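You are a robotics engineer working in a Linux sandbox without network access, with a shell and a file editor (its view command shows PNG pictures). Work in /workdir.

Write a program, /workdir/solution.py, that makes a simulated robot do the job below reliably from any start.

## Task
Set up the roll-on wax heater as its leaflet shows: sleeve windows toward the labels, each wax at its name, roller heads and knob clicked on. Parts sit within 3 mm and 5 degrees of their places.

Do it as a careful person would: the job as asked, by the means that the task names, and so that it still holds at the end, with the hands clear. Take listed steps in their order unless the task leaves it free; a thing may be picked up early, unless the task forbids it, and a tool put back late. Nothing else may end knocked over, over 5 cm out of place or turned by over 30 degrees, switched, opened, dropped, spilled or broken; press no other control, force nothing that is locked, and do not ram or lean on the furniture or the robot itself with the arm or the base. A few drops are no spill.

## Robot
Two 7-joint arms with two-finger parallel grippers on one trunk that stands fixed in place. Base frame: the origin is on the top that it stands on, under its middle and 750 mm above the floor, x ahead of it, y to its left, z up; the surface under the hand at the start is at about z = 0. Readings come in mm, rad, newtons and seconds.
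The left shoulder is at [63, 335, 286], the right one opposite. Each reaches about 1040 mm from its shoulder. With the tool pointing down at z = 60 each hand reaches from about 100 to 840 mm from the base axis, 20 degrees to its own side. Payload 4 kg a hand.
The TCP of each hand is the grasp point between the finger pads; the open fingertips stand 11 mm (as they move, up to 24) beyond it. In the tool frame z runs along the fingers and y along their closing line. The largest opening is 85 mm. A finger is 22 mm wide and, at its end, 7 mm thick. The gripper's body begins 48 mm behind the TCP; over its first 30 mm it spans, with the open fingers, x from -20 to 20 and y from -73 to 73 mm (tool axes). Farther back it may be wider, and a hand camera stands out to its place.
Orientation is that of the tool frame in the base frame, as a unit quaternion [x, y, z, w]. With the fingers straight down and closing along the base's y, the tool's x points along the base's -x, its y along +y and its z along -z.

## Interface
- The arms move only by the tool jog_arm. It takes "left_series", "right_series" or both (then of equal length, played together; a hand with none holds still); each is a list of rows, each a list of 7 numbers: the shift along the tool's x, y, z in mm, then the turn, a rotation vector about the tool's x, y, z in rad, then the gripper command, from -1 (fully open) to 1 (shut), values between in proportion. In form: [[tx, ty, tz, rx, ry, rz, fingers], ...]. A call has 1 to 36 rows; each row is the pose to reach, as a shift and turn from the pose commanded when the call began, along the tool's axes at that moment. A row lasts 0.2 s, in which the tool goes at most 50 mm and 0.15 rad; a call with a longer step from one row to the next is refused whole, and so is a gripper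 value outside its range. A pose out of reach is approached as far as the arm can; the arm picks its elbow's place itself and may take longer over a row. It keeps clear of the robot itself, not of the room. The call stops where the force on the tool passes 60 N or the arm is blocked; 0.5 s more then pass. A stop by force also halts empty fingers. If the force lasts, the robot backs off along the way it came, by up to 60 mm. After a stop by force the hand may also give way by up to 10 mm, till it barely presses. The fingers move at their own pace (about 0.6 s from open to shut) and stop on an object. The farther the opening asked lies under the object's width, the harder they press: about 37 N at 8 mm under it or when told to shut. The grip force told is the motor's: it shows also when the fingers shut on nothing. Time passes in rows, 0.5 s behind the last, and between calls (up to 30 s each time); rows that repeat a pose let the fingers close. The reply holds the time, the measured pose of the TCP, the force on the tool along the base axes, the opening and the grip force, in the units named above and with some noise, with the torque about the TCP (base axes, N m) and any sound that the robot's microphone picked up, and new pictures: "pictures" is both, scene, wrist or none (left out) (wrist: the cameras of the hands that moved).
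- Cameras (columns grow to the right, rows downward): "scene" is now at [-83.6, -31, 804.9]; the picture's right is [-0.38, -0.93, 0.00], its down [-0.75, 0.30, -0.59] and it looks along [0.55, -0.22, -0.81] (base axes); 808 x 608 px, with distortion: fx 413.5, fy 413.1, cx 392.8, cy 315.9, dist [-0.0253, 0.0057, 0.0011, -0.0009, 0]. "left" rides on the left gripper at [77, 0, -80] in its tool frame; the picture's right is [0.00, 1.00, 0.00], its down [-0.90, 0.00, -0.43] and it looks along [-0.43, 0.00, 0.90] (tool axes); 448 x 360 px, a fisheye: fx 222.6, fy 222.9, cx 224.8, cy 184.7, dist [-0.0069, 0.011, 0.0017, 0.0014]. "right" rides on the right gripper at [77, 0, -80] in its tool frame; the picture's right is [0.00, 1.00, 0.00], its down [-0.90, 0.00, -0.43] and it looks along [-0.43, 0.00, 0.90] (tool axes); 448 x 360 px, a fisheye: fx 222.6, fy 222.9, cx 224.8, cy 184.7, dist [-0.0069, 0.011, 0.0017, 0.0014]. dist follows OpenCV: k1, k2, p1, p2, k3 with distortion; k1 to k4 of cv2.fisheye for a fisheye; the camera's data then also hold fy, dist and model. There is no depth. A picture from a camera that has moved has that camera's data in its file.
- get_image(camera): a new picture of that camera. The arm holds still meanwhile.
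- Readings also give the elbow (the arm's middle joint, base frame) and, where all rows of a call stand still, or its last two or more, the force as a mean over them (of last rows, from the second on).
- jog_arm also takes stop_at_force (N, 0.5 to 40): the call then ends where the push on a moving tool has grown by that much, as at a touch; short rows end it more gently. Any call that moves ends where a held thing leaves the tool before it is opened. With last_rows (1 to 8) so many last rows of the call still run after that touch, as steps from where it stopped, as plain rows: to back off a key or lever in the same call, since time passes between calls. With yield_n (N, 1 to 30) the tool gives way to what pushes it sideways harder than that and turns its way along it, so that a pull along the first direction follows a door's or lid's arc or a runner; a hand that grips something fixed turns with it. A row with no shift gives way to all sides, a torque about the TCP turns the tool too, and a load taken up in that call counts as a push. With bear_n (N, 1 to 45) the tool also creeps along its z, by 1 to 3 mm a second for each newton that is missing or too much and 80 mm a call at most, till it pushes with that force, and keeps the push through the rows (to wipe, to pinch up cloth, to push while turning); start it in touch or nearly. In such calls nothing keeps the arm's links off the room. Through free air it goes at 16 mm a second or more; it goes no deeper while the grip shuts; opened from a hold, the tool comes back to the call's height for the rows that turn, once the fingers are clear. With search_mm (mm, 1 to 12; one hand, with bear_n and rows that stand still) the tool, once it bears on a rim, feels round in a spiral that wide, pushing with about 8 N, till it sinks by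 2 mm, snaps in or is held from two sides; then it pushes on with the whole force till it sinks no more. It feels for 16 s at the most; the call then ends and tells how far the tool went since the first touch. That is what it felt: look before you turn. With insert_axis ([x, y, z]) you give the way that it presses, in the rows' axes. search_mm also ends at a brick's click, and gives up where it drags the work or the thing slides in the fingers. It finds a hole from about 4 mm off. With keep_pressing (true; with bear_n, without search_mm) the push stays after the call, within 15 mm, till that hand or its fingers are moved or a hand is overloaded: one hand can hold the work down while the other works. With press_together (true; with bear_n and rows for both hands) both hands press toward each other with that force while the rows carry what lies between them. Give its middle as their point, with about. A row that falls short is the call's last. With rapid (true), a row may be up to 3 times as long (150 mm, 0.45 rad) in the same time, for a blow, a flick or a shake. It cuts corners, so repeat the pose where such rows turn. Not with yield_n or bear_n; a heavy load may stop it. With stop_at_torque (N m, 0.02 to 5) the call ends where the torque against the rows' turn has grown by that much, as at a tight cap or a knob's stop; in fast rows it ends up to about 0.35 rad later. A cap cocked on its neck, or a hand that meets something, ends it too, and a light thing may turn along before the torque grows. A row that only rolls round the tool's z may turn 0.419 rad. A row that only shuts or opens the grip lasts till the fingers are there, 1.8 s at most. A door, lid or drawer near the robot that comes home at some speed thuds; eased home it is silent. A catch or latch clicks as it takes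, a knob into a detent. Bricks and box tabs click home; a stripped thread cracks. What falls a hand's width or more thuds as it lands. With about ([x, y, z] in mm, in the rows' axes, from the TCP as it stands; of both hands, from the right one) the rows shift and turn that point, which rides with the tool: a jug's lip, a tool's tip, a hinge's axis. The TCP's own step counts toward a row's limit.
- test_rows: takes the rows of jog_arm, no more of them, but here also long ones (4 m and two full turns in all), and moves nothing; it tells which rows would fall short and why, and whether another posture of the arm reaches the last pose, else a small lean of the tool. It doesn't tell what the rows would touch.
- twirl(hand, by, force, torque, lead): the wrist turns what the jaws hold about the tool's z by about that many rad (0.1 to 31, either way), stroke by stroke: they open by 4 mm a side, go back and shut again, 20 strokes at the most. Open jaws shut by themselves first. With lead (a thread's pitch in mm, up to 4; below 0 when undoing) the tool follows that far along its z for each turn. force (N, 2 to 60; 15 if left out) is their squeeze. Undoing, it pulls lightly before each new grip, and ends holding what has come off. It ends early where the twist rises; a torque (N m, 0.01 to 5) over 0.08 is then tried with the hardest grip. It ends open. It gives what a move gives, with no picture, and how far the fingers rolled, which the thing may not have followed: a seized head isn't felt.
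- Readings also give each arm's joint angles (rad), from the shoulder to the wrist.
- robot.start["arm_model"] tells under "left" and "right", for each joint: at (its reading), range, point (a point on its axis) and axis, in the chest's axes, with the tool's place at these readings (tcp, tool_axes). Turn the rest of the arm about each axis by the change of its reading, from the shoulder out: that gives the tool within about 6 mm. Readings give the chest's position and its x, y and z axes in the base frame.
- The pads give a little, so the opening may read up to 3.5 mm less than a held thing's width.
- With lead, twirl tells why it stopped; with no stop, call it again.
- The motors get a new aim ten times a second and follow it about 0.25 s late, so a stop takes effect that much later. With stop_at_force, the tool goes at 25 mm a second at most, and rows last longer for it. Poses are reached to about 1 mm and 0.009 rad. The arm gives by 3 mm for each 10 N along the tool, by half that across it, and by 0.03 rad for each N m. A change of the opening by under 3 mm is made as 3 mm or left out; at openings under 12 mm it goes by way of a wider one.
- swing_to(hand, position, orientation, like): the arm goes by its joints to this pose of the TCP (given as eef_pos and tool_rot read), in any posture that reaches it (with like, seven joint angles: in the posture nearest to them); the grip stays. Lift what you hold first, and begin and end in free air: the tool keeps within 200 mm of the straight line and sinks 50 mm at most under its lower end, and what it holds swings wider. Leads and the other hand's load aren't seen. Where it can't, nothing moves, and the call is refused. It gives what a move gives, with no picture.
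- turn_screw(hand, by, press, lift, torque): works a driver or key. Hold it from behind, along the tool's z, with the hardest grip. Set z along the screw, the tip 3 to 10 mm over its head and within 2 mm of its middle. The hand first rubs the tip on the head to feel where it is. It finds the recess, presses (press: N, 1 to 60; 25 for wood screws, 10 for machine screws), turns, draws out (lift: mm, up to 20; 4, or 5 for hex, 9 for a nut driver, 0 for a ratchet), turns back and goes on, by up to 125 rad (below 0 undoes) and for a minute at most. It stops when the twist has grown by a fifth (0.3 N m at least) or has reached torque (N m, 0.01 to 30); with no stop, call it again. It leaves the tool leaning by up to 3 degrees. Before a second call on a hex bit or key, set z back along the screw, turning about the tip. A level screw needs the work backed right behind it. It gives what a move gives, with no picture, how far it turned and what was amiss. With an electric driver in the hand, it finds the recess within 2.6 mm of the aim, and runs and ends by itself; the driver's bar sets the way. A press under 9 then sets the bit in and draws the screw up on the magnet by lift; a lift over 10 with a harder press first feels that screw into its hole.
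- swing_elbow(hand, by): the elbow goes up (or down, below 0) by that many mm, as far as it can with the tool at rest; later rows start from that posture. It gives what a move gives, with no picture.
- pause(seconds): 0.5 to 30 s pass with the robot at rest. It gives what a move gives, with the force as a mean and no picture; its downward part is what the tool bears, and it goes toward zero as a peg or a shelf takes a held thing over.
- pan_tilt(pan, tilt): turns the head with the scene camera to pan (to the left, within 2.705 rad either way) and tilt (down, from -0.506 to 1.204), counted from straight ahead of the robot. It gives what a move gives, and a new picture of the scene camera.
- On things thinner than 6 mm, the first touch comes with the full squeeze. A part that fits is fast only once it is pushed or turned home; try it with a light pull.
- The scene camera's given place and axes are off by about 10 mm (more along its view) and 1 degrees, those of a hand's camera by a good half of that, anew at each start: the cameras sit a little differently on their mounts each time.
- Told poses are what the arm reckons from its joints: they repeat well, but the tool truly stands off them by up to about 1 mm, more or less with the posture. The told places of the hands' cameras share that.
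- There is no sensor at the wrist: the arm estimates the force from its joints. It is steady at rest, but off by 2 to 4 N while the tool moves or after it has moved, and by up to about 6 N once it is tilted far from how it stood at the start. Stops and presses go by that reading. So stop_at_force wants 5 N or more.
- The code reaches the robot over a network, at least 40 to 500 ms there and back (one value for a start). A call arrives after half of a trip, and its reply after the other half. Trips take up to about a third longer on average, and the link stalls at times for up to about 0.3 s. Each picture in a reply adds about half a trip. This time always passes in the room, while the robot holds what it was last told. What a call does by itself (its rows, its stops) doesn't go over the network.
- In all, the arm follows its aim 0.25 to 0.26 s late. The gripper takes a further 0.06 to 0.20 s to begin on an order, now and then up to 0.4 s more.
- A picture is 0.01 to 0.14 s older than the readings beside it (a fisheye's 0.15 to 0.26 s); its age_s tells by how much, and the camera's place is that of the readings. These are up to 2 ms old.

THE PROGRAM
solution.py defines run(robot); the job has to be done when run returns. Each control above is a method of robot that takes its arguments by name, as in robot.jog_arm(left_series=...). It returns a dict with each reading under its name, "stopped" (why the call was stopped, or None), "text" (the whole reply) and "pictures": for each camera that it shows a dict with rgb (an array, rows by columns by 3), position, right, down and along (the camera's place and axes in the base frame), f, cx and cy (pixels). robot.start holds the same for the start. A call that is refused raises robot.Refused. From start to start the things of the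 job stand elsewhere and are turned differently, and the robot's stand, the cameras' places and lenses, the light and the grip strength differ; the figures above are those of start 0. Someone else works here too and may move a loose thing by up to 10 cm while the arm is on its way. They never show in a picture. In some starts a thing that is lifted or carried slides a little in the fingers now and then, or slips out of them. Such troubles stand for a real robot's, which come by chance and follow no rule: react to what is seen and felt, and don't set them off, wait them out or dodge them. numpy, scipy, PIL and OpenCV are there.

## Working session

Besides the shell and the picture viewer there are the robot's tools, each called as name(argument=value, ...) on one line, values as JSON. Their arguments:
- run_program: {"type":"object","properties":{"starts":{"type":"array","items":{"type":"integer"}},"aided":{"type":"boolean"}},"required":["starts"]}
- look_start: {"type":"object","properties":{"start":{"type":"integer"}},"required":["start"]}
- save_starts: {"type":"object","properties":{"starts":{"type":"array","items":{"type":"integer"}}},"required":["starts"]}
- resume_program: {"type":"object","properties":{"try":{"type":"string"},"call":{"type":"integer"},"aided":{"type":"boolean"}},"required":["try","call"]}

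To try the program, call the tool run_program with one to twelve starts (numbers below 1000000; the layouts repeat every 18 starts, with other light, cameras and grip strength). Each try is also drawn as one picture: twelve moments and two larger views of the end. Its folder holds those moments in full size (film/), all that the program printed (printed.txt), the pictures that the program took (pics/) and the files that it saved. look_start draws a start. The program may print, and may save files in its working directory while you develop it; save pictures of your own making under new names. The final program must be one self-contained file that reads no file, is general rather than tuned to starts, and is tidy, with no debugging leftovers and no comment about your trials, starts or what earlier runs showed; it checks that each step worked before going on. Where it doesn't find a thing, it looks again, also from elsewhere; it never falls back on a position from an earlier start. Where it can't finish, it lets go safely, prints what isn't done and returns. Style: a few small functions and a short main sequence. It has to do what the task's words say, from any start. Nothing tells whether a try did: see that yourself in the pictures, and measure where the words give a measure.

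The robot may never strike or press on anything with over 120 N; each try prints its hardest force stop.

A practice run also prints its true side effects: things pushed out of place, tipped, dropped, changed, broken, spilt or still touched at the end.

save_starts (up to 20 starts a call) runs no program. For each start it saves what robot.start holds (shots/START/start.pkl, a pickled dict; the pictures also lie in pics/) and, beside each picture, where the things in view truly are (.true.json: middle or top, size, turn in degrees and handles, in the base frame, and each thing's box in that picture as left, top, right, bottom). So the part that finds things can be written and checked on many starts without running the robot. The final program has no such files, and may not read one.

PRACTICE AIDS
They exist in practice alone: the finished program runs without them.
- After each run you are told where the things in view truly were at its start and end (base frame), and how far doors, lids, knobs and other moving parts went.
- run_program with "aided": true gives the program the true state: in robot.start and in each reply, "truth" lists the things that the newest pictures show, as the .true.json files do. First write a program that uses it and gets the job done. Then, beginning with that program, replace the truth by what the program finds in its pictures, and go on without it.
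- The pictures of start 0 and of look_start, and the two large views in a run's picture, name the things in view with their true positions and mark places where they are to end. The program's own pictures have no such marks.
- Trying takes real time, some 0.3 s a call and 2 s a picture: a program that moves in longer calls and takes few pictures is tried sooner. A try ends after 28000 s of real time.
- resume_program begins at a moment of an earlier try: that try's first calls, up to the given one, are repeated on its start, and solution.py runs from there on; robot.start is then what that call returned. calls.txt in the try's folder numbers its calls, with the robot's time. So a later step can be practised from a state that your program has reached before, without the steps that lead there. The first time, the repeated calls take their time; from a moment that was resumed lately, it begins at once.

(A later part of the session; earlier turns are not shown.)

```bash
cd /workdir && cat src/g_job.py; cat dev/log.py
```

```text
# ---------------------------------------------------------------- taking and putting

def move_with_dock(bench, where):
    shift = where @ inv(bench.dock.pose)
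    for thing in (bench.dock, *bench.seated):
        thing.pose = shift @ thing.pose


def track_dock(bench, arm, views):
    """Keeps the dock and what sits in it where the views show them; if it has gone from there, finds it anew."""
    dock, blockers = bench.dock, bench.blockers(bench.dock)
    T, support = fit(dock.shape, dock.pose, views, blockers, (3, 3, .1, .0005, .0005, .02))
    trace("dock", n=len(support), score=score(support), off=between(dock.pose, T))
    if len(support) < 40 or score(support) > .3:
        return move_with_dock(bench, T)
    views = bench.views(arm, dock.middle, 350, dock.pose[:3, 0], 3, dock, *bench.seated, slant=.36)
    found = find_large("dock", views, dock.middle, 300, bench.blockers(dock, *bench.seated), .3)
    if found:
        move_with_dock(bench, found.pose)
    raise Trouble("the dock is not where it was")


def see_load(bench, arm, view):
    """Finds from a picture how the part sits in the fingers, for it may have slid."""
    part, blockers = arm.load, bench.blockers(arm.load)
    kept = fit(part.shape, part.pose, [view], blockers, (.8, .3, .8, .005, .012, .005), (3, 2, 2, 1.5), arm.pose)
    slides = product((0, -6, 6), (0, -7, 7, 14), (0, -.2, .2)) if score(kept[1]) < .6 else [(0, 0, 0)]
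    slid = max((fit(part.shape, arm.pose @ pose((x, 0, z), turn * Y) @ arm.grip, [view], blockers,
                    (5, .3, 5, .005, .15, .005), (9, 6, 4, 3, 2, 2, 1.5), arm.pose) for x, z, turn in slides), key=merit)
    T, support = slid if score(slid[1]) > score(kept[1]) + .06 and merit(slid) > merit(kept) + 3 else kept
    trace("load", n=len(support), kept=score(kept[1]), slid=score(slid[1]), off=between(arm.pose, T @ inv(arm.grip)))
    if score(support) > .3:
        part.pose, arm.grip = T, inv(arm.pose) @ T


def back_off(arm, gap):
    """Opens the fingers so wide and draws them back."""
    arm.load = None
    arm.jog([arm.pose], gap)
    arm.follow(sweep(arm.pose, arm.pose @ pose(-BACK_OFF * Z)))


def pick(bench, part, move):
    """Takes a part, after a last look that it is still there."""
    arm = bench.use(move.arm)
    bench.go(arm, skewed(part, move.skew) @ move.grip @ pose(-BACK_OFF * Z), move.opening)
    view = arm.look()
    T, support = fit(part.shape, part.pose, [view], bench.blockers(part), (1.5, 1.5, .5, .01, .01, .04))
    trace("pick", n=len(support), score=score(support), off=between(part.pose, T))
    if score(support) < .6 * part.score:
        part.score = 0
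        raise Trouble(f"the {part.kind} is not where it was")
    part.pose = T
    goal = skewed(part, move.skew) @ move.grip
    arm.follow(sweep(arm.pose, goal @ pose(-(BACK_OFF - 10) * Z)))
    if arm.feel(goal, 9) and norm(arm.pose[:3, 3] - goal[:3, 3]) > 2.5:
        back_off(arm, move.opening)
        raise Trouble(f"the fingers met something on their way to the {part.kind}")
    arm.jog([arm.pose], move.width - 8)
    trace("shut", gap=arm.gap, off=between(goal, arm.pose))
    if not -4 < arm.gap - move.width < 2.5:
        felt = arm.gap
        back_off(arm, move.opening)
        raise Trouble(f"the fingers shut to {felt:.0f} mm, which is not the {part.kind}")
    arm.load, arm.grip = part, inv(move.grip)
    stuck = 1.5 * part.shape.size[2] * bool(part.holders)
    part.holders = []
    arm.follow(sweep(arm.pose, raised(arm.pose, 25 + min(stuck, 70))))


def set_down(bench, arm, end, release):
    """Sets the held part down so that it lies as in the pose end."""
    part = arm.load
    bench.go(arm, raised(end, 25) @ inv(arm.grip))
    see_load(bench, arm, arm.look())
    goal = end @ inv(arm.grip)
    arm.follow(sweep(arm.pose, raised(goal, 8)))
    touched = arm.feel(raised(goal, -20), 6, 1.5)
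    trace("down", touched=touched, off=between(goal, arm.pose))
    if not touched:
        raise Trouble(f"nothing bears the {part.kind} where it was to be set down")
    part.views = []
    back_off(arm, release)


def put_aside(bench, arm):
    """Sets whatever the hand holds down on a free place, lying as nearly as may be as it does now."""
    part = arm.load
    turns = [Rotation.align_vectors(Z * np.sign(part.pose[2, axis] + 1e-6), np.eye(3)[axis])[0].as_rotvec()
             for axis in np.argsort(-abs(part.pose[2, :3]))[:2]]
    for lift in (0, 5, 12):
        ends = raised(resting_places(bench, part, turns), lift)
        cost, releases = access(bench, arm, part, ends @ inv(arm.grip), np.full(len(ends), arm.gap))
        if np.isfinite(cost).any():
            return set_down(bench, arm, ends[cost.argmin()], releases[cost.argmin()])
    raise Trouble(f"there is no free place for the {part.kind}")


# ---------------------------------------------------------------- the steps of the leaflet

class Step:
    """One part to be seated: where it goes in its holder, how deep it goes in, and how far of that it has to be pressed."""

    def __init__(self, name, kind, holder, offset, depth, tight=0):
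        self.name, self.kind, self.holder, self.offset, self.depth, self.tight = name, kind, holder, offset, depth, tight
        self.turns = np.arange(0, 2 * PI, {"knob": PI / 6, "sleeve": 2 * PI}.get(kind, PI))    # that change nothing
        self.part = None

    @property
    def holders(self):
        """What lies under the part, from the dock up."""
        return [*self.holder.holders, self.holder.part] if isinstance(self.holder, Step) else [self.holder]

    @property
    def goal(self):
        return self.holders[-1].pose @ pose(self.offset)

    def nearest(self, T):
        """Of the poses that count as seated, the one nearest to T."""
        return min(self.goal @ pose(turn=self.turns[:, None] * Z), key=lambda goal: norm(between(goal, T)[3:]))


def leaflet_steps(dock):
    sleeves = [Step(f"{wax} sleeve", "sleeve", dock, (x, 8, 16), 20) for wax, x in POCKETS.items()]
    waxes = [Step(f"{wax} cartridge", wax, sleeve, (0, 0, 10), 78) for wax, sleeve in zip(POCKETS, sleeves)]
    heads = [Step(f"{wax.kind} roller head", "head", wax, (0, 0, 102), 8, tight=6) for wax in waxes]
    covers = [Step(f"{wax} cover", "cover", head, (0, 0, 12), 17) for wax, head in zip(POCKETS, heads)]
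    return [Step("knob", "knob", dock, (128, 4, 36), 11, tight=3), *sleeves, *waxes, *heads, *covers]


def line_up(bench, arm, step, height):
    """Looks at the held part and its holder, and brings the part this high over it; gives the tool's pose at the seat."""
    view, holder = arm.look(), step.holders[-1]
    see_load(bench, arm, view)
    track_dock(bench, arm, [view])
    if holder is not bench.dock:
        T, support = fit(holder.shape, holder.pose, [view], bench.blockers(holder), (1.2, 1.2, .05, .0005, .0005, .015))
        trace("holder", n=len(support), score=score(support), off=between(holder.pose, T))
        holder.pose = T
    goal = step.nearest(arm.load.pose) @ inv(arm.grip)
    hand = hand_blocks(arm.gap + 8, fingertip(arm.gap))
    if room(arm, goal[None], hand, bench.obstacles(arm, *step.holders))[0] < 1:
        raise Trouble(f"the {step.kind} has slid so that the hand has no room at its seat")
    arm.follow(sweep(arm.pose, raised(goal, step.depth + height)))
    return goal


def press(arm, stages):
    """Presses straight down, stage by stage (force, step) till a click is heard, and then once more."""
    for force, step in stages:
        arm.feel(raised(arm.pose, -12 - force / 1.5), force, step)
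        trace("press", force=force, z=arm.pose[2, 3], clicked=arm.clicked)
        if arm.clicked:
            arm.feel(raised(arm.pose, -25), 22, 1.5)
            trace("press", force=0, z=arm.pose[2, 3], clicked=arm.clicked)
            return


def insert(bench, arm, step, goal, attempt):
    """Lowers the held part into its holder, feeling for the opening if it meets the rim; tells whether it went in."""
    def over():
        return arm.pose[2, 3] - goal[2, 3]

    arm.clicked = False
    arm.feel(raised(goal, -8), 8, 2 if step.depth < 30 else 3)
    trace("touch", over=over(), off=between(goal, arm.pose))
    if over() > step.tight + (2 if attempt % 2 else 3.5):
        stopped = arm.jog([arm.pose], bear_n=15, search_mm=3 + attempt, insert_axis=(-arm.pose[2, :3]).tolist())
        trace("search", over=over(), off=between(goal, arm.pose), why=str(stopped)[29:80])
        if step.tight + 2 < over() < step.depth - 8:
            arm.feel(raised(arm.pose, -over() - 12), 15, 3)
    if step.tight and over() < step.tight + 3.5:
        press(arm, ((26, 1.3), (40, 1.3)))
    see_load(bench, arm, arm.look())
    height = arm.load.pose[2, 3] - step.goal[2, 3]
    trace("in", over=height, clicked=arm.clicked)
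    return arm.clicked or height < (step.tight + .8 if step.tight else 3.5)


def seat(bench, step, move):
    """Brings the held part over its holder, puts it in and lets go."""
    arm, part = move.arm, move.arm.load
    bench.go(arm, raised(move.end, step.depth + HOVER) @ inv(arm.grip))
    for attempt in range(4):
        line_up(bench, arm, step, 14)
        if insert(bench, arm, step, line_up(bench, arm, step, 5), attempt):
            part.pose, part.holders = step.nearest(part.pose), step.holders
            return back_off(arm, move.release)
        arm.follow(sweep(arm.pose, raised(arm.pose, step.goal[2, 3] + step.depth + 30 - part.pose[2, 3])))
    raise Trouble(f"the {step.name} does not go in")


def press_on_top(bench, arm, step, part):
    """Clicks a part home with the shut fingertips."""
    top = place(part.pose, part.shape.points)[:, 2].max() - part.pose[2, 3]
    goal = step.nearest(part.pose) @ pose((top + fingertip(0)) * Z) @ pose(turn=np.arange(4)[:, None] * PI / 2 * Z) @ DOWN
    goal = goal[np.argmin(arm.strain(goal) + (room(arm, goal, hand_blocks(0, 24), bench.obstacles(arm, part)) < 5))]
    bench.go(arm, raised(goal, 40), 0)
    arm.feel(raised(goal, -5), 8, 3)
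    press(arm, ((30, 1.3), (40, 1.3), (40, 4)))
    arm.follow(sweep(arm.pose, raised(goal, BACK_OFF)))


def check_seat(bench, arm, step, part):
    """Looks from the labels' side whether a part sits as it should; where it does not, notes how it lies."""
    views = [arm.look(), bench.view(arm, part.middle, 190, .7 * bench.dock.pose[:3, 1] - Z, part, *step.holders)]
    views = [view for view in views if view]
    track_dock(bench, arm, views)
    seated = step.nearest(part.pose)
    part.pose = seated
    if step.kind == "sleeve":
        settle(part, views, bench.blockers(part))
    else:
        part.pose, support = fit(part.shape, seated, views, bench.blockers(part), (3, 3, 4, .05, .05, .1))
        part.score = score(support)
    off = between(seated, part.pose)
    trace("check", score=part.score, off=off)
    if part.score < .3 or norm(off[:2]) > 4.5 or abs(off[2]) > 3 or norm(off[3:]) > .09:
        raise Trouble(f"the {step.name} does not show in its seat as it should")
    part.pose = seated @ pose((*off[:2].clip(-1.5, 1.5), 0), off[5].clip(-.02, .02) * Z)


def find_part(bench, step):
    """The loose part for a step that is easiest to take, freshly seen from close by."""
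    def ease(part):
        move = plan_move(bench, bench.arms[:1], part, part.pose, step, 0)
        return (move.cost if move else 20) + 10 * (part.score < SURE) - 50 * bool(part.holders)

    searches = iter(range(4))
    for _ in range(12):
        lost = [part for part in bench.loose if not part.score]
        known = [part for part in bench.loose if part.kind == step.kind]
        if lost or known:
            part = inspect(bench, lost[0] if lost else min(known, key=ease))
            trace("inspect", kind=step.kind, lost=bool(lost), found=part and (part.score, part.pose))
            if part:
                return part
        elif (effort := next(searches, None)) is not None:
            search(bench, step.kind, effort)
    raise Trouble(f"no {step.kind} is to be seen")


def try_step(bench, step):
    """Brings a part one move nearer to its seat."""
    part = find_part(bench, step)
    move = choose_move(bench, part, step)
    if not move:
        raise Trouble(f"the hands have no way to take the {part.kind}")
    trace("move", name=step.name, side=move.arm.side, cost=move.cost, seats=move.seats, grip=move.grip, end=move.end, part=part.pose)
    pick(bench, part, move)
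    if not move.seats:
        return set_down(bench, move.arm, move.end, move.release)
    seat(bench, step, move)
    if step.tight and not move.arm.clicked:
        press_on_top(bench, move.arm, step, part)
    check_seat(bench, move.arm, step, part)
    if step.tight and not move.arm.clicked:
        print(f"No click was heard from the {step.name}, but it sits at its depth.")
    step.part = part
    bench.loose.remove(part)
    bench.seated.append(part)


def carry_out(bench, step):
    for _ in range(12):
        try:
            for arm in bench.arms:
                if arm.load:
                    put_aside(bench, arm)
            try_step(bench, step)
        except (Trouble, bench.robot.Refused) as trouble:
            print(f"{step.name}: {trouble}")
        if step.part:
            return
    raise Trouble(f"the {step.name} could not be seated")


def clear_hands(bench):
    """Sets down what a hand still holds, and parks both arms."""
    for arm in bench.arms:
        try:
            if arm.load:
                put_aside(bench, arm)
            arm.park()
        except (Trouble, bench.robot.Refused) as trouble:
            print(f"The {arm.side} hand is not clear: {trouble}")


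def run(robot):
    bench, steps = Bench(robot), []
    try:
        take_stock(bench)
        trace("stock", things=[(t.kind, t.score, t.pose) for t in bench.things() + [bench.board] if t], mount=bench.arms[0].mount)
        steps = leaflet_steps(bench.dock)
        for step in steps:
            carry_out(bench, step)
    except (Trouble, robot.Refused) as trouble:
        print(f"Stopped: {trouble}")
    clear_hands(bench)
    undone = [step.name for step in steps if not step.part] if steps else ["everything"]
    print("Not done: " + ", ".join(undone) if undone else "The heater is set up.")

import pickle as _pickle, time as _time
_REC=[]
def trace(tag,**data):
    if _REC: _REC[0].note(tag,dict(data,call=_REC[0].n,cpu=_time.process_time()))
class _Rec:
    def __init__(s, robot):
        s._r=robot; s.start=robot.start; s.Refused=robot.Refused; s._f=open('log.pkl','wb'); s.n=0; s._dump(('start',{},robot.start)); _REC.append(s)
    def _dump(s,x):
        n,a,r=x
        if isinstance(r,dict):
            r=dict(r); r['pictures']={k:{**p,'rgb':cv2.imencode('.png',p['rgb'])[1]} for k,p in (r.get('pictures') or {}).items()}
        _pickle.dump((n,a,r),s._f); s._f.flush()
    def note(s,tag,data): _pickle.dump(('note',tag,data),s._f); s._f.flush()
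    def __getattr__(s,n):
        def f(**a):
            s.n+=1
            try: r=getattr(s._r,n)(**a)
            except s.Refused as e:
                s._dump((n,a,str(e))); raise
            s._dump((n,a,r)); return r
        return f
_run=run
_print=print
def print(*a): _print(*a); trace('print',text=' '.join(map(str,a)))
def run(robot): return _run(_Rec(robot))
```

```bash
cd /workdir && cat dev/common.py dev/notes.py dev/calls.py dev/ed.py build.sh; ls runs dev
```

```text
import pickle,sys,time,glob
SRC=''.join(open(f).read() for f in sorted(glob.glob('/workdir/src/*.py')))
def trace(*a,**k): pass
exec(compile(SRC,'/workdir/tmp/all.py','exec')); open('/workdir/tmp/all.py','w').write(SRC)
np.set_printoptions(suppress=True,precision=2,linewidth=170)
KIND={'heater dock':'dock','heating sleeve':'sleeve','roller head':'head','roller cover':'cover','heat knob':'knob','wax board':'board','wax heater leaflet':'leaflet','honey roll-on cartridge':'honey','rose roll-on cartridge':'rose','aloe roll-on cartridge':'aloe'}
CEN={'dock':23.5,'sleeve':44,'head':14.5,'cover':12,'knob':9.5,'board':4,'leaflet':132.5,'honey':55,'rose':55,'aloe':55}
class FA:
    def __init__(s): s.mount=np.eye(4)
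def survey_views(f):
    st,L=pickle.load(open(f,'rb')); a=FA(); V=[]; truth={}
    for l in L:
        a.pose,a.gap=l['pose'],l['gap']; V.append(View(l['pic'],a))
    return st,a,V,[t for t in st['truth'] if t['name'] in KIND]
def draw(view,things,sc=2,blockers=np.empty((0,4,4))):
    im=cv2.resize(view.picture['rgb'][...,::-1],None,fx=sc,fy=sc,interpolation=cv2.INTER_CUBIC)
    for t in things:
        bl=np.concatenate([blockers]+[grown(o.blocks,-1) for o in things if o is not t and o.kind!='board'])
        p,g,_,o,w,s=match_edges(view,t.shape,t.pose,1.5,bl)
        if len(p):
            for a,c in zip(view.project(p),s): cv2.circle(im,tuple(int(round(x)) for x in (a+.5)*sc-.5),1,(0,200,0) if c>.4 else (0,0,255),-1)
    return im[::-1,::-1] if view.arm else im
def mont(ims,cols,out='/workdir/tmp/a.png'):
    ims=list(ims); h=max(i.shape[0] for i in ims); w=max(i.shape[1] for i in ims)
    ims=[cv2.copyMakeBorder(np.ascontiguousarray(i),0,h-i.shape[0],0,w-i.shape[1],0) for i in ims]
    while len(ims)%cols: ims.append(ims[0]*0)
    cv2.imwrite(out,np.vstack([np.hstack(ims[i:i+cols]) for i in range(0,len(ims),cols)]))
def centre(t): return place(t.pose,CEN[t.kind]*Z)
def yawtilt(T): return np.degrees([np.arctan2(T[1,0],T[0,0]),np.arccos(np.clip(T[2,2],-1,1))])
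def load_log(f):
    out=[]
    with open(f,'rb') as h:
        while True:
            try: n,a,r=pickle.load(h)
            except Exception: break
            if n!='note' and isinstance(r,dict):
                for p in r['pictures'].values(): p['rgb']=cv2.imdecode(p['rgb'],1)
            out.append((n,a,r))
    return out
def judge(t,tr):
    c=centre(t); best=min((x for x in tr if KIND.get(x['name']) not in (None,'dock','board','leaflet')),key=lambda x:norm(np.array(x['centre'])-c))
    d=c-best['centre']; ok=KIND[best['name']]==t.kind and norm(d)<9
    yt=yawtilt(t.pose)
    return ok,'%-6s %.2f lead %4.0f %s %s'%(t.kind,t.score,t.lead,'OK ' if ok else 'BAD(%s)'%KIND[best['name']] if norm(d)<60 else 'ghost',(d.round(1) if norm(d)<60 else c.round()))+' yaw %.0f/%s tilt %.0f/%s'%(yt[0],best.get('yaw'),yt[1],best.get('tilt'))
def replay(name):
    """calls (index = call number), notes, and views with the right mount"""
    L=load_log('/workdir/runs/%s/log.pkl'%name); calls=[x for x in L if x[0]!='note']; N=[(a,r) for n,a,r in L if n=='note']
    class R: start=calls[0][2]
    arms={s:Arm(R,s) for s in ('left','right')}; V={}
    for i,(n,a,r) in enumerate(calls):
        if isinstance(r,dict):
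            for s,A in arms.items():
                if s+'_eef_pos' in r: A.read(r)
            if n=='get_image': A=arms[a['camera']]; V[i]=View(r['pictures'][a['camera']],A); V[i].tool=A.pose.copy(); V[i].gap=A.gap; V[i].truth=r.get('truth')
            if n=='pan_tilt': V[i]=View(r['pictures']['scene']); V[i].truth=r.get('truth')
    for t,d in N:
        if t=='stock':
            used=[v.arm for v in V.values() if v.arm][0]; used.mount=d['mount']
    return calls,N,V,arms
def crop(im,sc,box=(70,300,100,350)): return im[int(box[0]*sc):int(box[1]*sc),int(box[2]*sc):int(box[3]*sc)]
import sys,pickle,numpy as np
def notes(f):
    with open(f,'rb') as h:
        while True:
            try: n,a,r=pickle.load(h)
            except Exception: break
            if n=='note': yield a,r
def fmt(k,v):
    if k=='off': return '[%s | %s]'%(' '.join('%.1f'%x for x in v[:3]),' '.join('%.1f'%x for x in np.degrees(v[3:])))
    if k=='things': return '\n   '+'\n   '.join('%s %.2f %s yaw %.0f tilt %.0f'%(a,b,T[:3,3].round(),np.degrees(np.arctan2(T[1,0],T[0,0])),np.degrees(np.arccos(np.clip(T[2,2],-1,1)))) for a,b,T in v)
    if k=='found': return 'None' if not v else '%.2f '%v[0]+fmt('',v[1])
    if isinstance(v,np.ndarray) and v.shape==(4,4): return '%s y%.0f t%.0f'%(v[:3,3].round(1),np.degrees(np.arctan2(v[1,0],v[0,0])),np.degrees(np.arccos(np.clip(v[2,2],-1,1))))
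    if isinstance(v,(float,np.floating)): return '%.2f'%v
    return str(v)
if __name__=='__main__':
    np.set_printoptions(suppress=True)
    lo,hi=(int(sys.argv[2]),int(sys.argv[3])) if len(sys.argv)>3 else (0,1e9); tags=sys.argv[4].split(',') if len(sys.argv)>4 else None
    for tag,d in notes('/workdir/runs/%s/log.pkl'%sys.argv[1]):
        if lo<=d['call']<=hi and (not tags or tag in tags): print(d['call'],tag,' '.join('%s=%s'%(k,fmt(k,v)) for k,v in d.items() if k not in('call','cpu')))
exec(open('/workdir/dev/common.py').read())
L=[x for x in load_log('/workdir/runs/%s/log.pkl'%sys.argv[1]) if x[0]!='note']
class R: start=L[0][2]
A={s:Arm(R,s) for s in ('left','right')}
for i,(n,a,r) in enumerate(L):
    if isinstance(r,str): print(i,n,'REFUSED',r[:200]); continue
    side='left' if 'left_series' in a or a.get('hand')=='left' else 'right'; arm=A[side]; P=arm.pose
    if 'left_eef_pos' in r: [x.read(r) for x in A.values()]
    if int(sys.argv[2])<=i<=int(sys.argv[3]):
        if n in('get_image','pan_tilt'): print(i,n); continue
        s='%d %s %s'%(i,n[:9],side[0])
        if n=='jog_arm':
            row=a[side+'_series'][-1]; aim=P@pose(row[:3],row[3:6]); s+=' rows %d aim %s miss %s %s'%(len(a[side+'_series']),aim[:3,3].round(),between(aim,arm.pose).round(2),{k:v for k,v in a.items() if 'series' not in k} or '')
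        j=[v for k,v in r.items() if k.startswith(side+'_joint')][0]
        print(s,'gap',arm.gap,'F',r[side+'_contact_force'],'q',np.round(j,1),'sag %.0f'%norm(arm.posture(arm.pose)[1]-r[side+'_elbow']),'roll %.1f'%arm.posture(arm.pose)[3],str(r['stopped'])[:110] if r['stopped'] else '',r.get('heard') or '')
def sub(f,a,b,n=1):
    f='/workdir/src/'+f if '/' not in f else f
    s=open(f).read(); assert a in s,(f,a); open(f,'w').write(s.replace(a,b,n))
def cut(f,a,b,new):
    f='/workdir/src/'+f if '/' not in f else f
    s=open(f).read(); i=s.index(a); j=s.index(b,i+1) if b else len(s); open(f,'w').write(s[:i]+new+s[j:])
#!/bin/sh
cd /workdir && cat src/*.py dev/log.py > solution.py && python3 -m py_compile solution.py && echo built
dev:
base.py
calls.py
col.py
common.py
e1.py
e2.py
ed.py
log.py
meas.py
meas2.py
meas3.py
mont.py
notes.py
phys.py
phys2.py
phys3.py
plan_all.sh
t_bias.py
t_bias2.py
t_cal.py
t_cal2.py
t_ch.py
t_dock.py
t_hand.py
t_leaf.py
t_leaf2.py
t_leaf3.py
t_loc.py
t_p2.py
t_plan.py

runs:
002_start0
003_start0
004_start0
005_start14
005_start5
006_start3
007_start3
008_start3
009_start3
010_start3
011_start3
012_start3
013_start2
013_start3
013_start9
014_start0
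014_start10
014_start11
014_start14
014_start16
014_start5
```

```bash
cd /workdir; python3 dev/notes.py 014_start16 0 400 stock,inspect,print,move
```

```text
05:50 planner fixed (skew grips, way_out routes); dev/plan_all.sh dry-runs all layouts; dev/calls.py RUN lo hi prints calls. Runs in one call are parallel (~25 min for a full job)
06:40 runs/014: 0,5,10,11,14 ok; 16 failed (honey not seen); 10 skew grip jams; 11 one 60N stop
45 stock things=
   dock 0.80 [ 509. -290.    8.] yaw 140 tilt 0
   leaflet 1.00 [ 572. -206.    0.] yaw -44 tilt 0
   knob 0.85 [ 315. -239.    8.] yaw 108 tilt 1
   sleeve 0.83 [351. 120.  -0.] yaw 27 tilt 1
   sleeve 0.80 [238. -82.   8.] yaw -45 tilt 0
   sleeve 0.79 [ 193. -151.    9.] yaw 153 tilt 0
   cover 0.76 [ 258. -209.    7.] yaw 135 tilt 2
   rose 0.76 [ 519. -598.    0.] yaw 77 tilt 0
   head 0.73 [ 633. -498.    9.] yaw 43 tilt 1
   cover 0.72 [ 391. -342.    7.] yaw 77 tilt 2
   cover 0.72 [ 374. -101.    7.] yaw 17 tilt 1
   aloe 0.70 [ 798. -515.    8.] yaw 34 tilt 0
   head 0.70 [ 668. -421.    9.] yaw 135 tilt 2
   head 0.65 [ 535. -491.    9.] yaw 42 tilt 15
   honey 0.47 [ 738. -460.   12.] yaw 169 tilt 88
   board 0.69 [ 467. -311.   -1.] yaw -45 tilt 0 mount=[ 0.6 -2.8 -4.8] y-0 t1
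50 inspect kind=knob lost=False found=0.79 [ 314.7 -238.5    8.1] y105 t0
50 move name=knob side=right cost=4.15 seats=True grip=[-1.4 -5.3 30.5] y-105 t165 end=[ 408.  -210.3   44.3] y170 t0 part=[ 314.7 -238.5    8.1] y105 t0
82 inspect kind=sleeve lost=False found=0.74 [237.3 -81.5   8.5] y-45 t0
82 move name=honey sleeve side=right cost=3.15 seats=True grip=[-0.   0.  85.4] y180 t180 end=[ 583.9 -363.4   24.3] y140 t0 part=[237.3 -81.5   8.5] y-45 t0
107 inspect kind=sleeve lost=False found=0.70 [350.5 119.2   0.3] y27 t0
107 move name=rose sleeve side=right cost=3.32 seats=True grip=[ 0.  -0.  85.4] y-0 t180 end=[ 519.  -308.5   24.3] y140 t0 part=[350.5 119.2   0.3] y27 t0
131 inspect kind=sleeve lost=False found=0.77 [ 193.2 -150.9    8.3] y152 t0
131 move name=aloe sleeve side=right cost=4.16 seats=True grip=[-3.5  0.  84.9] y180 t165 end=[ 454.1 -253.7   24.2] y140 t0 part=[ 193.2 -150.9    8.3] y152 t0
158 inspect kind=honey lost=False found=None
188 inspect kind=honey lost=False found=None
203 print text=honey cartridge: the right arm fell short of its aim
237 inspect kind=honey lost=False found=None
270 inspect kind=honey lost=False found=None
270 print text=honey cartridge: no honey is to be seen
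313 print text=honey cartridge: no honey is to be seen
364 inspect kind=honey lost=False found=None
364 print text=honey cartridge: no honey is to be seen
395 inspect kind=honey lost=False found=None
```

```bash
cd /workdir && python3 dev/calls.py 014_start16 150 260 | cut -c1-260; cat dev/t_plan.py
```

```text
150 get_image
151 jog_arm r rows 25 aim [ 729. -392.  143.] miss [ 0.68  1.14 -0.2   0.   -0.   -0.  ]  gap 85.3 F [-1.1, -0.8, -2.3] q [-0.1  0.9 -0.2  1.   0.3  1.1  2. ] sag 30 roll 2.1  
152 get_image
153 jog_arm r rows 25 aim [ 729. -429.  143.] miss [-0.01  0.51  0.15  0.01  0.   -0.  ]  gap 85.3 F [0.3, 1.6, -0.6] q [-0.2  0.9  0.1  0.9 -0.2  1.2  0.6] sag 1 roll 0.6  
154 get_image
155 jog_arm r rows 12 aim [ 735. -371.  194.] miss [-0.29 -0.55 -0.36 -0.   -0.   -0.  ]  gap 85.3 F [0.5, -0.5, -1.2] q [0.  0.9 0.1 0.9 0.1 1.2 0.8] sag 7 roll 0.7  
156 get_image
157 jog_arm r rows 28 aim [ 716. -428.  195.] miss [ 0.35 -0.57  0.73 -0.01  0.   -0.  ]  gap 85.3 F [0.2, -0.1, -2.0] q [ 0.1  0.8  0.5  1.1 -0.4  1.2 -0.9] sag 59 roll -1.1  
158 get_image
159 jog_arm r rows 7 aim [ 689. -423.  400.] miss [ 0.52  1.51 -0.25  0.01  0.    0.  ]  gap 85.3 F [0.3, -0.2, -0.9] q [-0.   0.7  0.5  0.6 -0.4  1.7 -1. ] sag 32 roll -1.2  
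160 swing_to r gap 85.3 F [1.9, -0.7, -1.5] q [-0.6  0.1  0.   1.4 -0.   1.6 -0. ] sag 4 roll -0.0  
161 pan_tilt
162 pan_tilt
163 jog_arm r rows 30 aim [ 263. -239.  212.] miss [-0.48 -1.27  1.58  0.   -0.01 -0.  ]  gap 85.3 F [0.4, 1.0, -0.2] q [-0.1  0.  -0.3  2.2 -0.2  1.   2. ] sag 7 roll 2.0  
164 jog_arm r rows 4 aim [ 263. -239.  212.] miss [-0.38 -0.18 -0.66  0.    0.01 -0.  ]  gap 85.3 F [1.8, 1.4, 0.1] q [-0.1  0.  -0.3  2.2 -0.2  1.   2. ] sag 7 roll 2.0  
165 get_image
166 jog_arm r rows 17 aim [101. -80. 212.] miss [-0.59  0.5   1.55  0.   -0.    0.  ]  gap 85.3 F [1.7, 0.8, -1.1] q [ 0.3  0.1 -0.9  2.2 -0.1  1.   2. ] sag 40 roll 2.1  
167 get_image
168 jog_arm r rows 17 aim [320. 127. 204.] miss [ 0.54  0.39 -0.09  0.   -0.   -0.  ]  gap 85.3 F [0.7, 0.1, -2.0] q [ 0.5  0.7 -0.6  1.5 -0.1  1.   1.4] sag 95 roll 1.7  
169 swing_elb r gap 85.3 F [1.3, -0.5, -2.0] q [ 0.7  0.6 -0.2  1.5 -0.3  1.1  1.6] sag 37 roll 1.7  
170 get_image
171 jog_arm r rows 23 aim [434.   5. 212.] miss [-0.78  0.37  0.28  0.01  0.   -0.  ]  gap 85.3 F [-0.8, 0.1, -1.6] q [ 1.   0.4  0.3  1.7 -0.2  0.9  0.3] sag 34 roll 0.1  
172 get_image
173 jog_arm r rows 29 aim [ 878. -403.  191.] miss [ 0.66  1.64 -3.18 -0.    0.   -0.  ]  gap 85.3 F [-1.0, 0.4, -1.8] q [ 0.1  1.   0.5  0.9 -0.7  0.8  0.4] sag 56 roll 0.2  
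174 jog_arm r rows 1 aim [ 878. -403.  191.] miss [-0.52 -0.46  0.13 -0.    0.   -0.  ]  gap 85.3 F [-0.9, -0.8, -1.6] q [ 0.1  1.   0.5  0.9 -0.7  0.8  0.4] sag 56 roll 0.2  
175 get_image
176 jog_arm r rows 17 aim [ 697. -648.  204.] miss [-0.25 -0.24 -0.59 -0.   -0.    0.  ]  gap 85.3 F [-0.4, -1.9, -2.3] q [-0.4  0.8  0.4  1.1 -0.6  1.   0.9] sag 50 roll 0.7  
177 get_image
178 jog_arm r rows 14 aim [ 529. -506.  204.] miss [-0.46  0.62  0.29 -0.   -0.    0.  ]  gap 85.3 F [0.1, -1.9, -1.8] q [-0.2  0.4  0.4  1.9 -0.6  0.6  0.9] sag 39 roll 0.7  
179 get_image
180 jog_arm r rows 28 aim [ 730. -391.  142.] miss [ 1.68  0.59 -0.86 -0.   -0.   -0.  ]  gap 85.3 F [-0.7, 0.3, -1.5] q [0.  0.9 0.1 1.  0.1 1.1 2.1] sag 7 roll 2.1  
181 get_image
182 jog_arm r rows 30 aim [ 748. -409.  144.] miss [ 0.17  0.93  0.28 -0.    0.   -0.  ]  gap 85.3 F [-1.3, 0.0, -0.3] q [-0.   1.1  0.4  0.5 -0.4  1.5 -0. ] sag 32 roll -0.1  
183 get_image
184 jog_arm r rows 13 aim [ 715. -354.  185.] miss [ 0.78 -0.82 -0.18  0.    0.    0.01]  gap 85.3 F [0.2, -0.5, -0.1] q [ 0.4  0.8  0.6  1.3 -0.1  0.9  0.3] sag 78 roll -0.1  
185 swing_elb r gap 85.3 F [-0.5, -0.1, -1.3] q [0.3 0.8 0.3 1.2 0.1 0.9 0.2] sag 45 roll -0.0  
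186 get_image
187 jog_arm r rows 22 aim [ 716. -427.  193.] miss [-0.06 -0.04  0.48 -0.    0.   -0.01]  gap 85.3 F [-0.3, 0.0, -2.0] q [ 0.1  0.8  0.5  1.1 -0.4  1.2 -0.9] sag 63 roll -1.1  
188 get_image
189 jog_arm r rows 7 aim [ 690. -422.  400.] miss [ 0.28  0.89 -0.05 -0.   -0.   -0.  ]  gap 85.3 F [0.3, -0.6, -1.3] q [-0.   0.7  0.5  0.5 -0.4  1.7 -1. ] sag 33 roll -1.2  
190 swing_to r gap 85.3 F [1.7, -0.7, -1.7] q [-0.5  0.1  0.1  1.4 -0.   1.6  0. ] sag 2 roll -0.0  
191 pan_tilt
192 pan_tilt
193 jog_arm r rows 18 aim [ 332. -257.  212.] miss [-0.46  0.43  0.55 -0.    0.   -0.  ]  gap 85.3 F [0.8, -0.3, -0.6] q [-0.2 -0.1 -0.5  2.3  0.1  0.7 -0.3] sag 8 roll -0.4  
194 get_image
195 jog_arm r rows 14 aim [172. -97. 212.] miss [-0.12  0.16  0.07  0.   -0.   -0.  ]  gap 85.3 F [1.5, -0.5, -1.3] q [-0.7 -0.4 -1.6  2.1 -0.2  1.  -1.4] sag 156 roll -2.0  
196 swing_elb r gap 85.3 F [1.3, -0.3, -1.8] q [-1.1 -0.1 -2.3  2.1  0.1  1.  -1.7] sag 52 roll -2.0  
197 get_image
198 jog_arm r rows 17 aim [358. 167. 204.] miss [-0.13  0.07 -0.41  0.    0.    0.  ]  gap 85.3 F [-1.7, -0.3, -1.4] q [-1.7 -0.9 -2.4  1.  -0.2  1.5 -1.7] sag 107 roll -2.1  
199 swing_elb r gap 85.3 F [0.4, -1.3, -1.4] q [-1.9 -0.9 -2.9  1.   0.2  1.5 -1.9] sag 39 roll -2.1  
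200 get_image
201 jog_arm r rows 30 aim [ 844. -351.  230.] miss [ -5.35 -14.87  -3.3   -0.01  -0.01   0.02]  gap 85.3 F [1.1, -0.1, -1.7] q [-3.1 -1.2 -1.6  0.7 -1.9  1.7  1.3] sag 170 roll 1.1  
202 swing_elb r gap 85.3 F [1.0, -0.1, -1.8] q [-3.1 -1.2 -1.6  0.7 -1.9  1.7  1.3] sag 170 roll 1.1  
203 jog_arm r rows 4 aim [ 844. -351.  191.] miss [ 15.22 -13.74 -33.12  -0.01  -0.01   0.02]  gap 85.3 F [0.3, -1.4, -1.7] q [-3.1 -1.3 -1.5  0.7 -2.   1.7  1.3] sag 175 roll 1.1  
204 jog_arm r rows 7 aim [ 778. -335.  400.] miss [-33.82  19.73  76.49   0.    -0.    -0.01]  gap 85.3 F [0.2, -1.7, -1.9] q [-3.1 -1.1 -1.6  0.6 -1.9  1.8  1.2] sag 158 roll 1.0  
205 swing_to r gap 85.3 F [1.3, -0.4, -0.2] q [-0.7  0.1 -0.1  1.4  0.   1.6 -0. ] sag 9 roll -0.0  
206 pan_tilt
207 pan_tilt
208 jog_arm r rows 30 aim [ 210. -303.  218.] miss [ 0.43 -1.15  0.06  0.    0.   -0.01]  gap 85.3 F [0.6, 0.7, 0.0] q [-0.3  0.1 -0.4  2.2 -0.   1.3  2.1] sag 16 roll 2.1  
209 jog_arm r rows 6 aim [ 200. -287.  203.] miss [-0.39  0.11  0.54 -0.    0.    0.01]  gap 85.3 F [2.2, 0.7, -2.1] q [-0.3  0.1 -0.5  2.2 -0.   1.2  2.2] sag 23 roll 2.2  
210 get_image
211 jog_arm r rows 21 aim [  -5. -130.  211.] miss [ 0.23 -0.18  0.39  0.   -0.   -0.  ]  gap 85.3 F [1.6, -1.6, 0.6] q [ 0.5  0.  -1.1  2.2 -0.1  1.   2.1] sag 12 roll 2.1  
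212 get_image
213 jog_arm r rows 20 aim [222.  59. 204.] miss [-0.33  0.31  0.    0.   -0.   -0.  ]  gap 85.3 F [0.3, 0.4, -1.4] q [ 0.4  0.4 -0.7  1.9 -0.2  0.8  1.4] sag 90 roll 1.8  
214 swing_elb r gap 85.3 F [0.9, -0.5, -1.3] q [ 0.6  0.4 -0.4  1.9 -0.3  0.9  1.6] sag 47 roll 1.8  
215 get_image
216 jog_arm r rows 15 aim [353. -98. 204.] miss [-0.67 -0.62 -0.13 -0.    0.    0.01]  gap 85.3 F [0.0, 0.5, -0.4] q [ 0.2  0.2 -0.1  2.1 -0.5  0.8  1.6] sag 16 roll 1.6  
217 get_image
218 jog_arm r rows 14 aim [ 521. -240.  204.] miss [ 0.24  0.42  0.69  0.    0.   -0.  ]  gap 85.3 F [0.8, 1.2, -0.8] q [-0.1  0.5  0.   1.6 -0.5  1.1  1.9] sag 4 roll 1.9  
219 get_image
220 jog_arm r rows 15 aim [ 652. -367.  204.] miss [ 0.68 -0.37 -0.42 -0.   -0.   -0.  ]  gap 85.3 F [0.6, -0.2, -1.5] q [-0.1  0.6  0.2  1.4 -0.6  1.   1.4] sag 28 roll 1.3  
221 get_image
222 jog_arm r rows 15 aim [ 805. -471.  204.] miss [-0.28  0.45 -0.16 -0.    0.    0.  ]  gap 85.3 F [0.0, -0.6, -1.7] q [-0.   0.9  0.5  0.9 -0.6  1.1  0.5] sag 57 roll 0.3  
223 get_image
224 jog_arm r rows 16 aim [ 614. -679.  204.] miss [ 0.66  0.21 -0.07  0.01  0.   -0.  ]  gap 85.3 F [-0.1, 0.8, -2.2] q [-0.1  0.7  0.8  1.4 -0.6  0.8  0.2] sag 116 roll -0.4  
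225 swing_elb r gap 85.3 F [-0.7, -0.6, -0.8] q [-0.3  0.7  0.4  1.4 -0.2  0.8 -0.1] sag 50 roll -0.4  
226 get_image
227 jog_arm r rows 13 aim [ 465. -557.  211.] miss [-0.21  0.08 -0.16 -0.   -0.   -0.  ]  gap 85.3 F [0.8, -1.3, -1.2] q [-0.2  0.3  0.4  1.8 -0.1  0.8 -0.2] sag 39 roll -0.4  
228 get_image
229 jog_arm r rows 30 aim [ 720. -398.  146.] miss [-0.17  0.1   0.41  0.    0.   -0.  ]  gap 85.3 F [-0.1, 0.0, -2.1] q [-0.2  0.9 -0.3  1.   0.4  1.1  1.8] sag 45 roll 2.0  
230 jog_arm r rows 5 aim [ 729. -392.  144.] miss [-0.06  0.51 -0.45  0.   -0.01  0.01]  gap 85.3 F [-0.4, -0.8, -0.8] q [-0.1  0.9 -0.3  1.   0.4  1.1  1.9] sag 47 roll 2.1  
231 get_image
232 jog_arm r rows 25 aim [ 729. -429.  143.] miss [ 0.2   0.39  0.24  0.01  0.   -0.  ]  gap 85.3 F [0.4, -0.6, -1.2] q [-0.3  0.9 -0.1  0.9 -0.1  1.2  0.5] sag 17 roll 0.6  
233 get_image
234 jog_arm r rows 12 aim [ 735. -372.  194.] miss [-0.17  0.01 -0.31 -0.   -0.    0.  ]  gap 85.3 F [0.6, -0.6, -2.5] q [-0.   0.9 -0.   0.9  0.2  1.2  0.7] sag 8 roll 0.7  
235 get_image
236 jog_arm r rows 27 aim [ 716. -428.  195.] miss [-0.22  0.46  0.23  0.   -0.   -0.  ]  gap 85.3 F [-0.1, 0.2, -3.0] q [-0.   0.8  0.3  1.1 -0.3  1.1 -1. ] sag 39 roll -1.1  
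237 get_image
238 jog_arm r rows 7 aim [ 690. -424.  400.] miss [-0.56 -0.02  0.18 -0.    0.   -0.  ]  gap 85.3 F [1.0, -1.3, -0.3] q [-0.1  0.7  0.3  0.5 -0.3  1.7 -1.1] sag 20 roll -1.2  
239 swing_to r gap 85.3 F [1.2, -0.9, -1.0] q [-0.6  0.1  0.   1.4 -0.   1.6  0. ] sag 4 roll -0.0  
240 pan_tilt
241 pan_tilt
242 jog_arm r rows 30 aim [ 214. -306.  211.] miss [-0.39 -1.09  0.28  0.01 -0.   -0.  ]  gap 85.3 F [0.8, -1.2, 0.4] q [-0.2 -0.1 -0.1  2.3 -0.1  1.1  2.3] sag 1 roll 2.3  
243 jog_arm r rows 4 aim [ 214. -306.  211.] miss [ 0.65 -0.27 -0.38 -0.   -0.    0.01]  gap 85.3 F [0.3, 1.0, 0.0] q [-0.2 -0.1 -0.1  2.3 -0.2  1.1  2.3] sag 1 roll 2.3  
244 get_image
245 jog_arm r rows 21 aim [  44. -128.  211.] miss [ 0.62 -0.9  -0.42 -0.01  0.   -0.  ]  gap 85.3 F [0.6, -1.3, 0.0] q [ 0.4  0.  -1.   2.2 -0.1  1.1  2. ] sag 7 roll 2.0  
246 get_image
247 jog_arm r rows 18 aim [271.  60. 204.] miss [ 1.44  0.36 -0.06  0.   -0.   -0.  ]  gap 85.3 F [1.0, 0.3, -0.8] q [ 0.3  0.5 -0.7  1.8 -0.1  0.9  1.5] sag 97 roll 1.8  
248 swing_elb r gap 85.3 F [0.8, -0.3, -1.2] q [ 0.6  0.4 -0.3  1.8 -0.3  1.   1.7] sag 44 roll 1.8  
249 get_image
250 jog_arm r rows 15 aim [402. -97. 204.] miss [-0.05 -0.12 -0.14  0.   -0.    0.  ]  gap 85.3 F [1.5, 0.3, -1.7] q [ 0.2  0.3 -0.1  2.  -0.5  0.8  1.6] sag 15 roll 1.6  
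251 get_image
252 jog_arm r rows 14 aim [ 570. -239.  204.] miss [-0.02 -0.08 -0.56 -0.   -0.   -0.  ]  gap 85.3 F [2.2, 0.6, -1.6] q [-0.1  0.6  0.   1.5 -0.4  1.1  1.8] sag 4 roll 1.8  
253 get_image
254 jog_arm r rows 15 aim [ 702. -365.  204.] miss [-0.34 -0.13  0.3   0.    0.    0.01]  gap 85.3 F [0.1, -0.6, -1.7] q [-0.1  0.7  0.2  1.2 -0.6  1.1  1.3] sag 28 roll 1.2  
255 get_image
256 jog_arm r rows 15 aim [ 828. -470.  191.] miss [ 0.21 -0.02 -0.25 -0.    0.   -0.01]  gap 85.3 F [-0.1, -1.4, -1.9] q [-0.   0.9  0.4  1.1 -0.7  0.7  0.7] sag 56 roll 0.4  
257 get_image
258 jog_arm r rows 17 aim [ 648. -715.  204.] miss [-0.38 -0.21  0.2   0.01 -0.    0.  ]  gap 85.3 F [1.0, 0.8, -1.4] q [-0.5  0.8  0.4  1.1 -0.7  1.1  1. ] sag 54 roll 0.8  
259 get_image
260 jog_arm r rows 14 aim [ 480. -573.  204.] miss [-0.15 -0.25  0.29 -0.    0.   -0.  ]  gap 85.3 F [-0.2, -0.9, 0.0] q [-0.4  0.3  0.4  1.9 -0.7  0.7  1.2] sag 41 roll 1.0  
exec(open('/workdir/dev/common.py').read())
import json
class FR:
    def __init__(s,st): s.start=st
def truth_things(s):
    out={}
    for f in ('scene','left','right'):
        for t in json.load(open(f'/workdir/shots/{s}/pics/000_{f}.true.json'))['things']:
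            if t['name'] in KIND: out[(t['name'],tuple(t['centre']))]=t
    return list(out.values())
def thing_of(t,board,rng):
    k=KIND[t['name']]; sh=SHAPES[k]; tilt=t['tilt']; h=t['foot_top_z'][1]-t['foot_top_z'][0]
    R=pose(turn=np.radians(t['yaw'])*Z)
    if tilt>60:
        ax=X if abs(h-sh.size[1])<abs(h-sh.size[0]) else Y
        R=R@pose(turn=np.radians(tilt)*ax*rng.choice([-1,1]))
    elif tilt>2:
        y=place(inv(board.pose),np.array(t['centre'])); a=board.pose[:3,0]*-np.sign(y[1]) if abs(abs(y[1])-100)<abs(abs(y[0])-380) else board.pose[:3,1]*np.sign(y[0])
        R=pose(turn=np.radians(tilt)*a)@R
    T=pose(t['centre'])@R@pose(-CEN[k]*Z)
    if k=='leaflet': T=T@pose((0,-96.5,0))
    if tilt<=2: T[2,3]=t['foot_top_z'][0]
    th=Thing(k,T); th.score=1; return th
def make_bench(s,seed=0):
    rng=np.random.default_rng(seed)
    st=pickle.load(open(f'/workdir/shots/{s}/start.pkl','rb')); b=Bench(FR(st)); tr=truth_things(s)
    b.dock=thing_of([t for t in tr if t['name']=='heater dock'][0],None,rng)
    bt=[t for t in tr if t['name']=='wax board']
    b.board=thing_of(bt[0],None,rng) if bt else Thing('board',b.dock.pose@pose((0,-42,-8)))
    b.leaflet=thing_of([t for t in tr if 'leaflet' in t['name']][0],None,rng)
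    b.loose=[thing_of(t,b.board,rng) for t in tr if KIND[t['name']] in PARTS]
    b.arms.sort(key=lambda arm: norm(arm.shoulder - b.dock.middle)); b.headroom=125
    for a in b.arms: a.pose=pose(a.shoulder + (300, 200 * a.sign, 130), (a.sign * .6 + PI) * Z) @ DOWN; a.parked=True
    return b
def dry(b):
    out=[]
    for step in leaflet_steps(b.dock):
        txt=step.kind[:2]+':'; t0=time.time()
        for part in [p for p in b.loose if p.kind==step.kind]:
            m=choose_move(b,part,step)
            if m: break
        for n in range(5):
            if m is None: txt+='NONE%s'%part.middle.round(); break
            a=m.arm; part.pose=skewed(part,m.skew); txt+=("S%.2f"%m.skew if m.skew else ""); pre=part.pose@m.grip@pose(-BACK_OFF*Z); a.load=None; a.gap=85
            r1=b.route(a,pre,m.opening); a.pose=raised(part.pose@m.grip,25); a.gap=m.width; a.load=part; a.grip=inv(m.grip)
            goal=raised(m.end@m.grip,step.depth+HOVER if m.seats else 25); r2=b.route(a,goal,m.width); a.load=None; a.pose=m.end@m.grip@pose(-BACK_OFF*Z)
            lean=lambda T: int(round(np.degrees(np.arccos(-T[2,2].clip(-1,1)))))
            plain=m.seats and m.cost<3.6 and r1 is not None and r2 is not None and a is b.arms[0]
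            txt+='.' if plain else '[%s%.1f %d>%d w%d o%d/%d%s%s]'%('' if a is b.arms[0] else 'OTHER ',m.cost,lean(part.pose@m.grip),lean(m.end@m.grip),m.width,m.opening-m.width,m.release-m.width,' NOROUTE1' if r1 is None else '',' NOROUTE2' if r2 is None else '')
            if a is not b.arms[0]: a.pose=pose(a.shoulder + (300, 200 * a.sign, 130), (a.sign * .6 + PI) * Z) @ DOWN
            part.pose=m.end
            if m.seats: break
            m=choose_move(b,part,step)
        part.pose=step.goal; step.part=part; b.loose.remove(part); b.seated.append(part)
        out.append(txt+('(%.0fs)'%(time.time()-t0) if time.time()-t0>4 else ''))
    return ' '.join(out)
if __name__=='__main__':
    for s in map(int,sys.argv[1:]): print(s,dry(make_bench(s)),flush=True)
```

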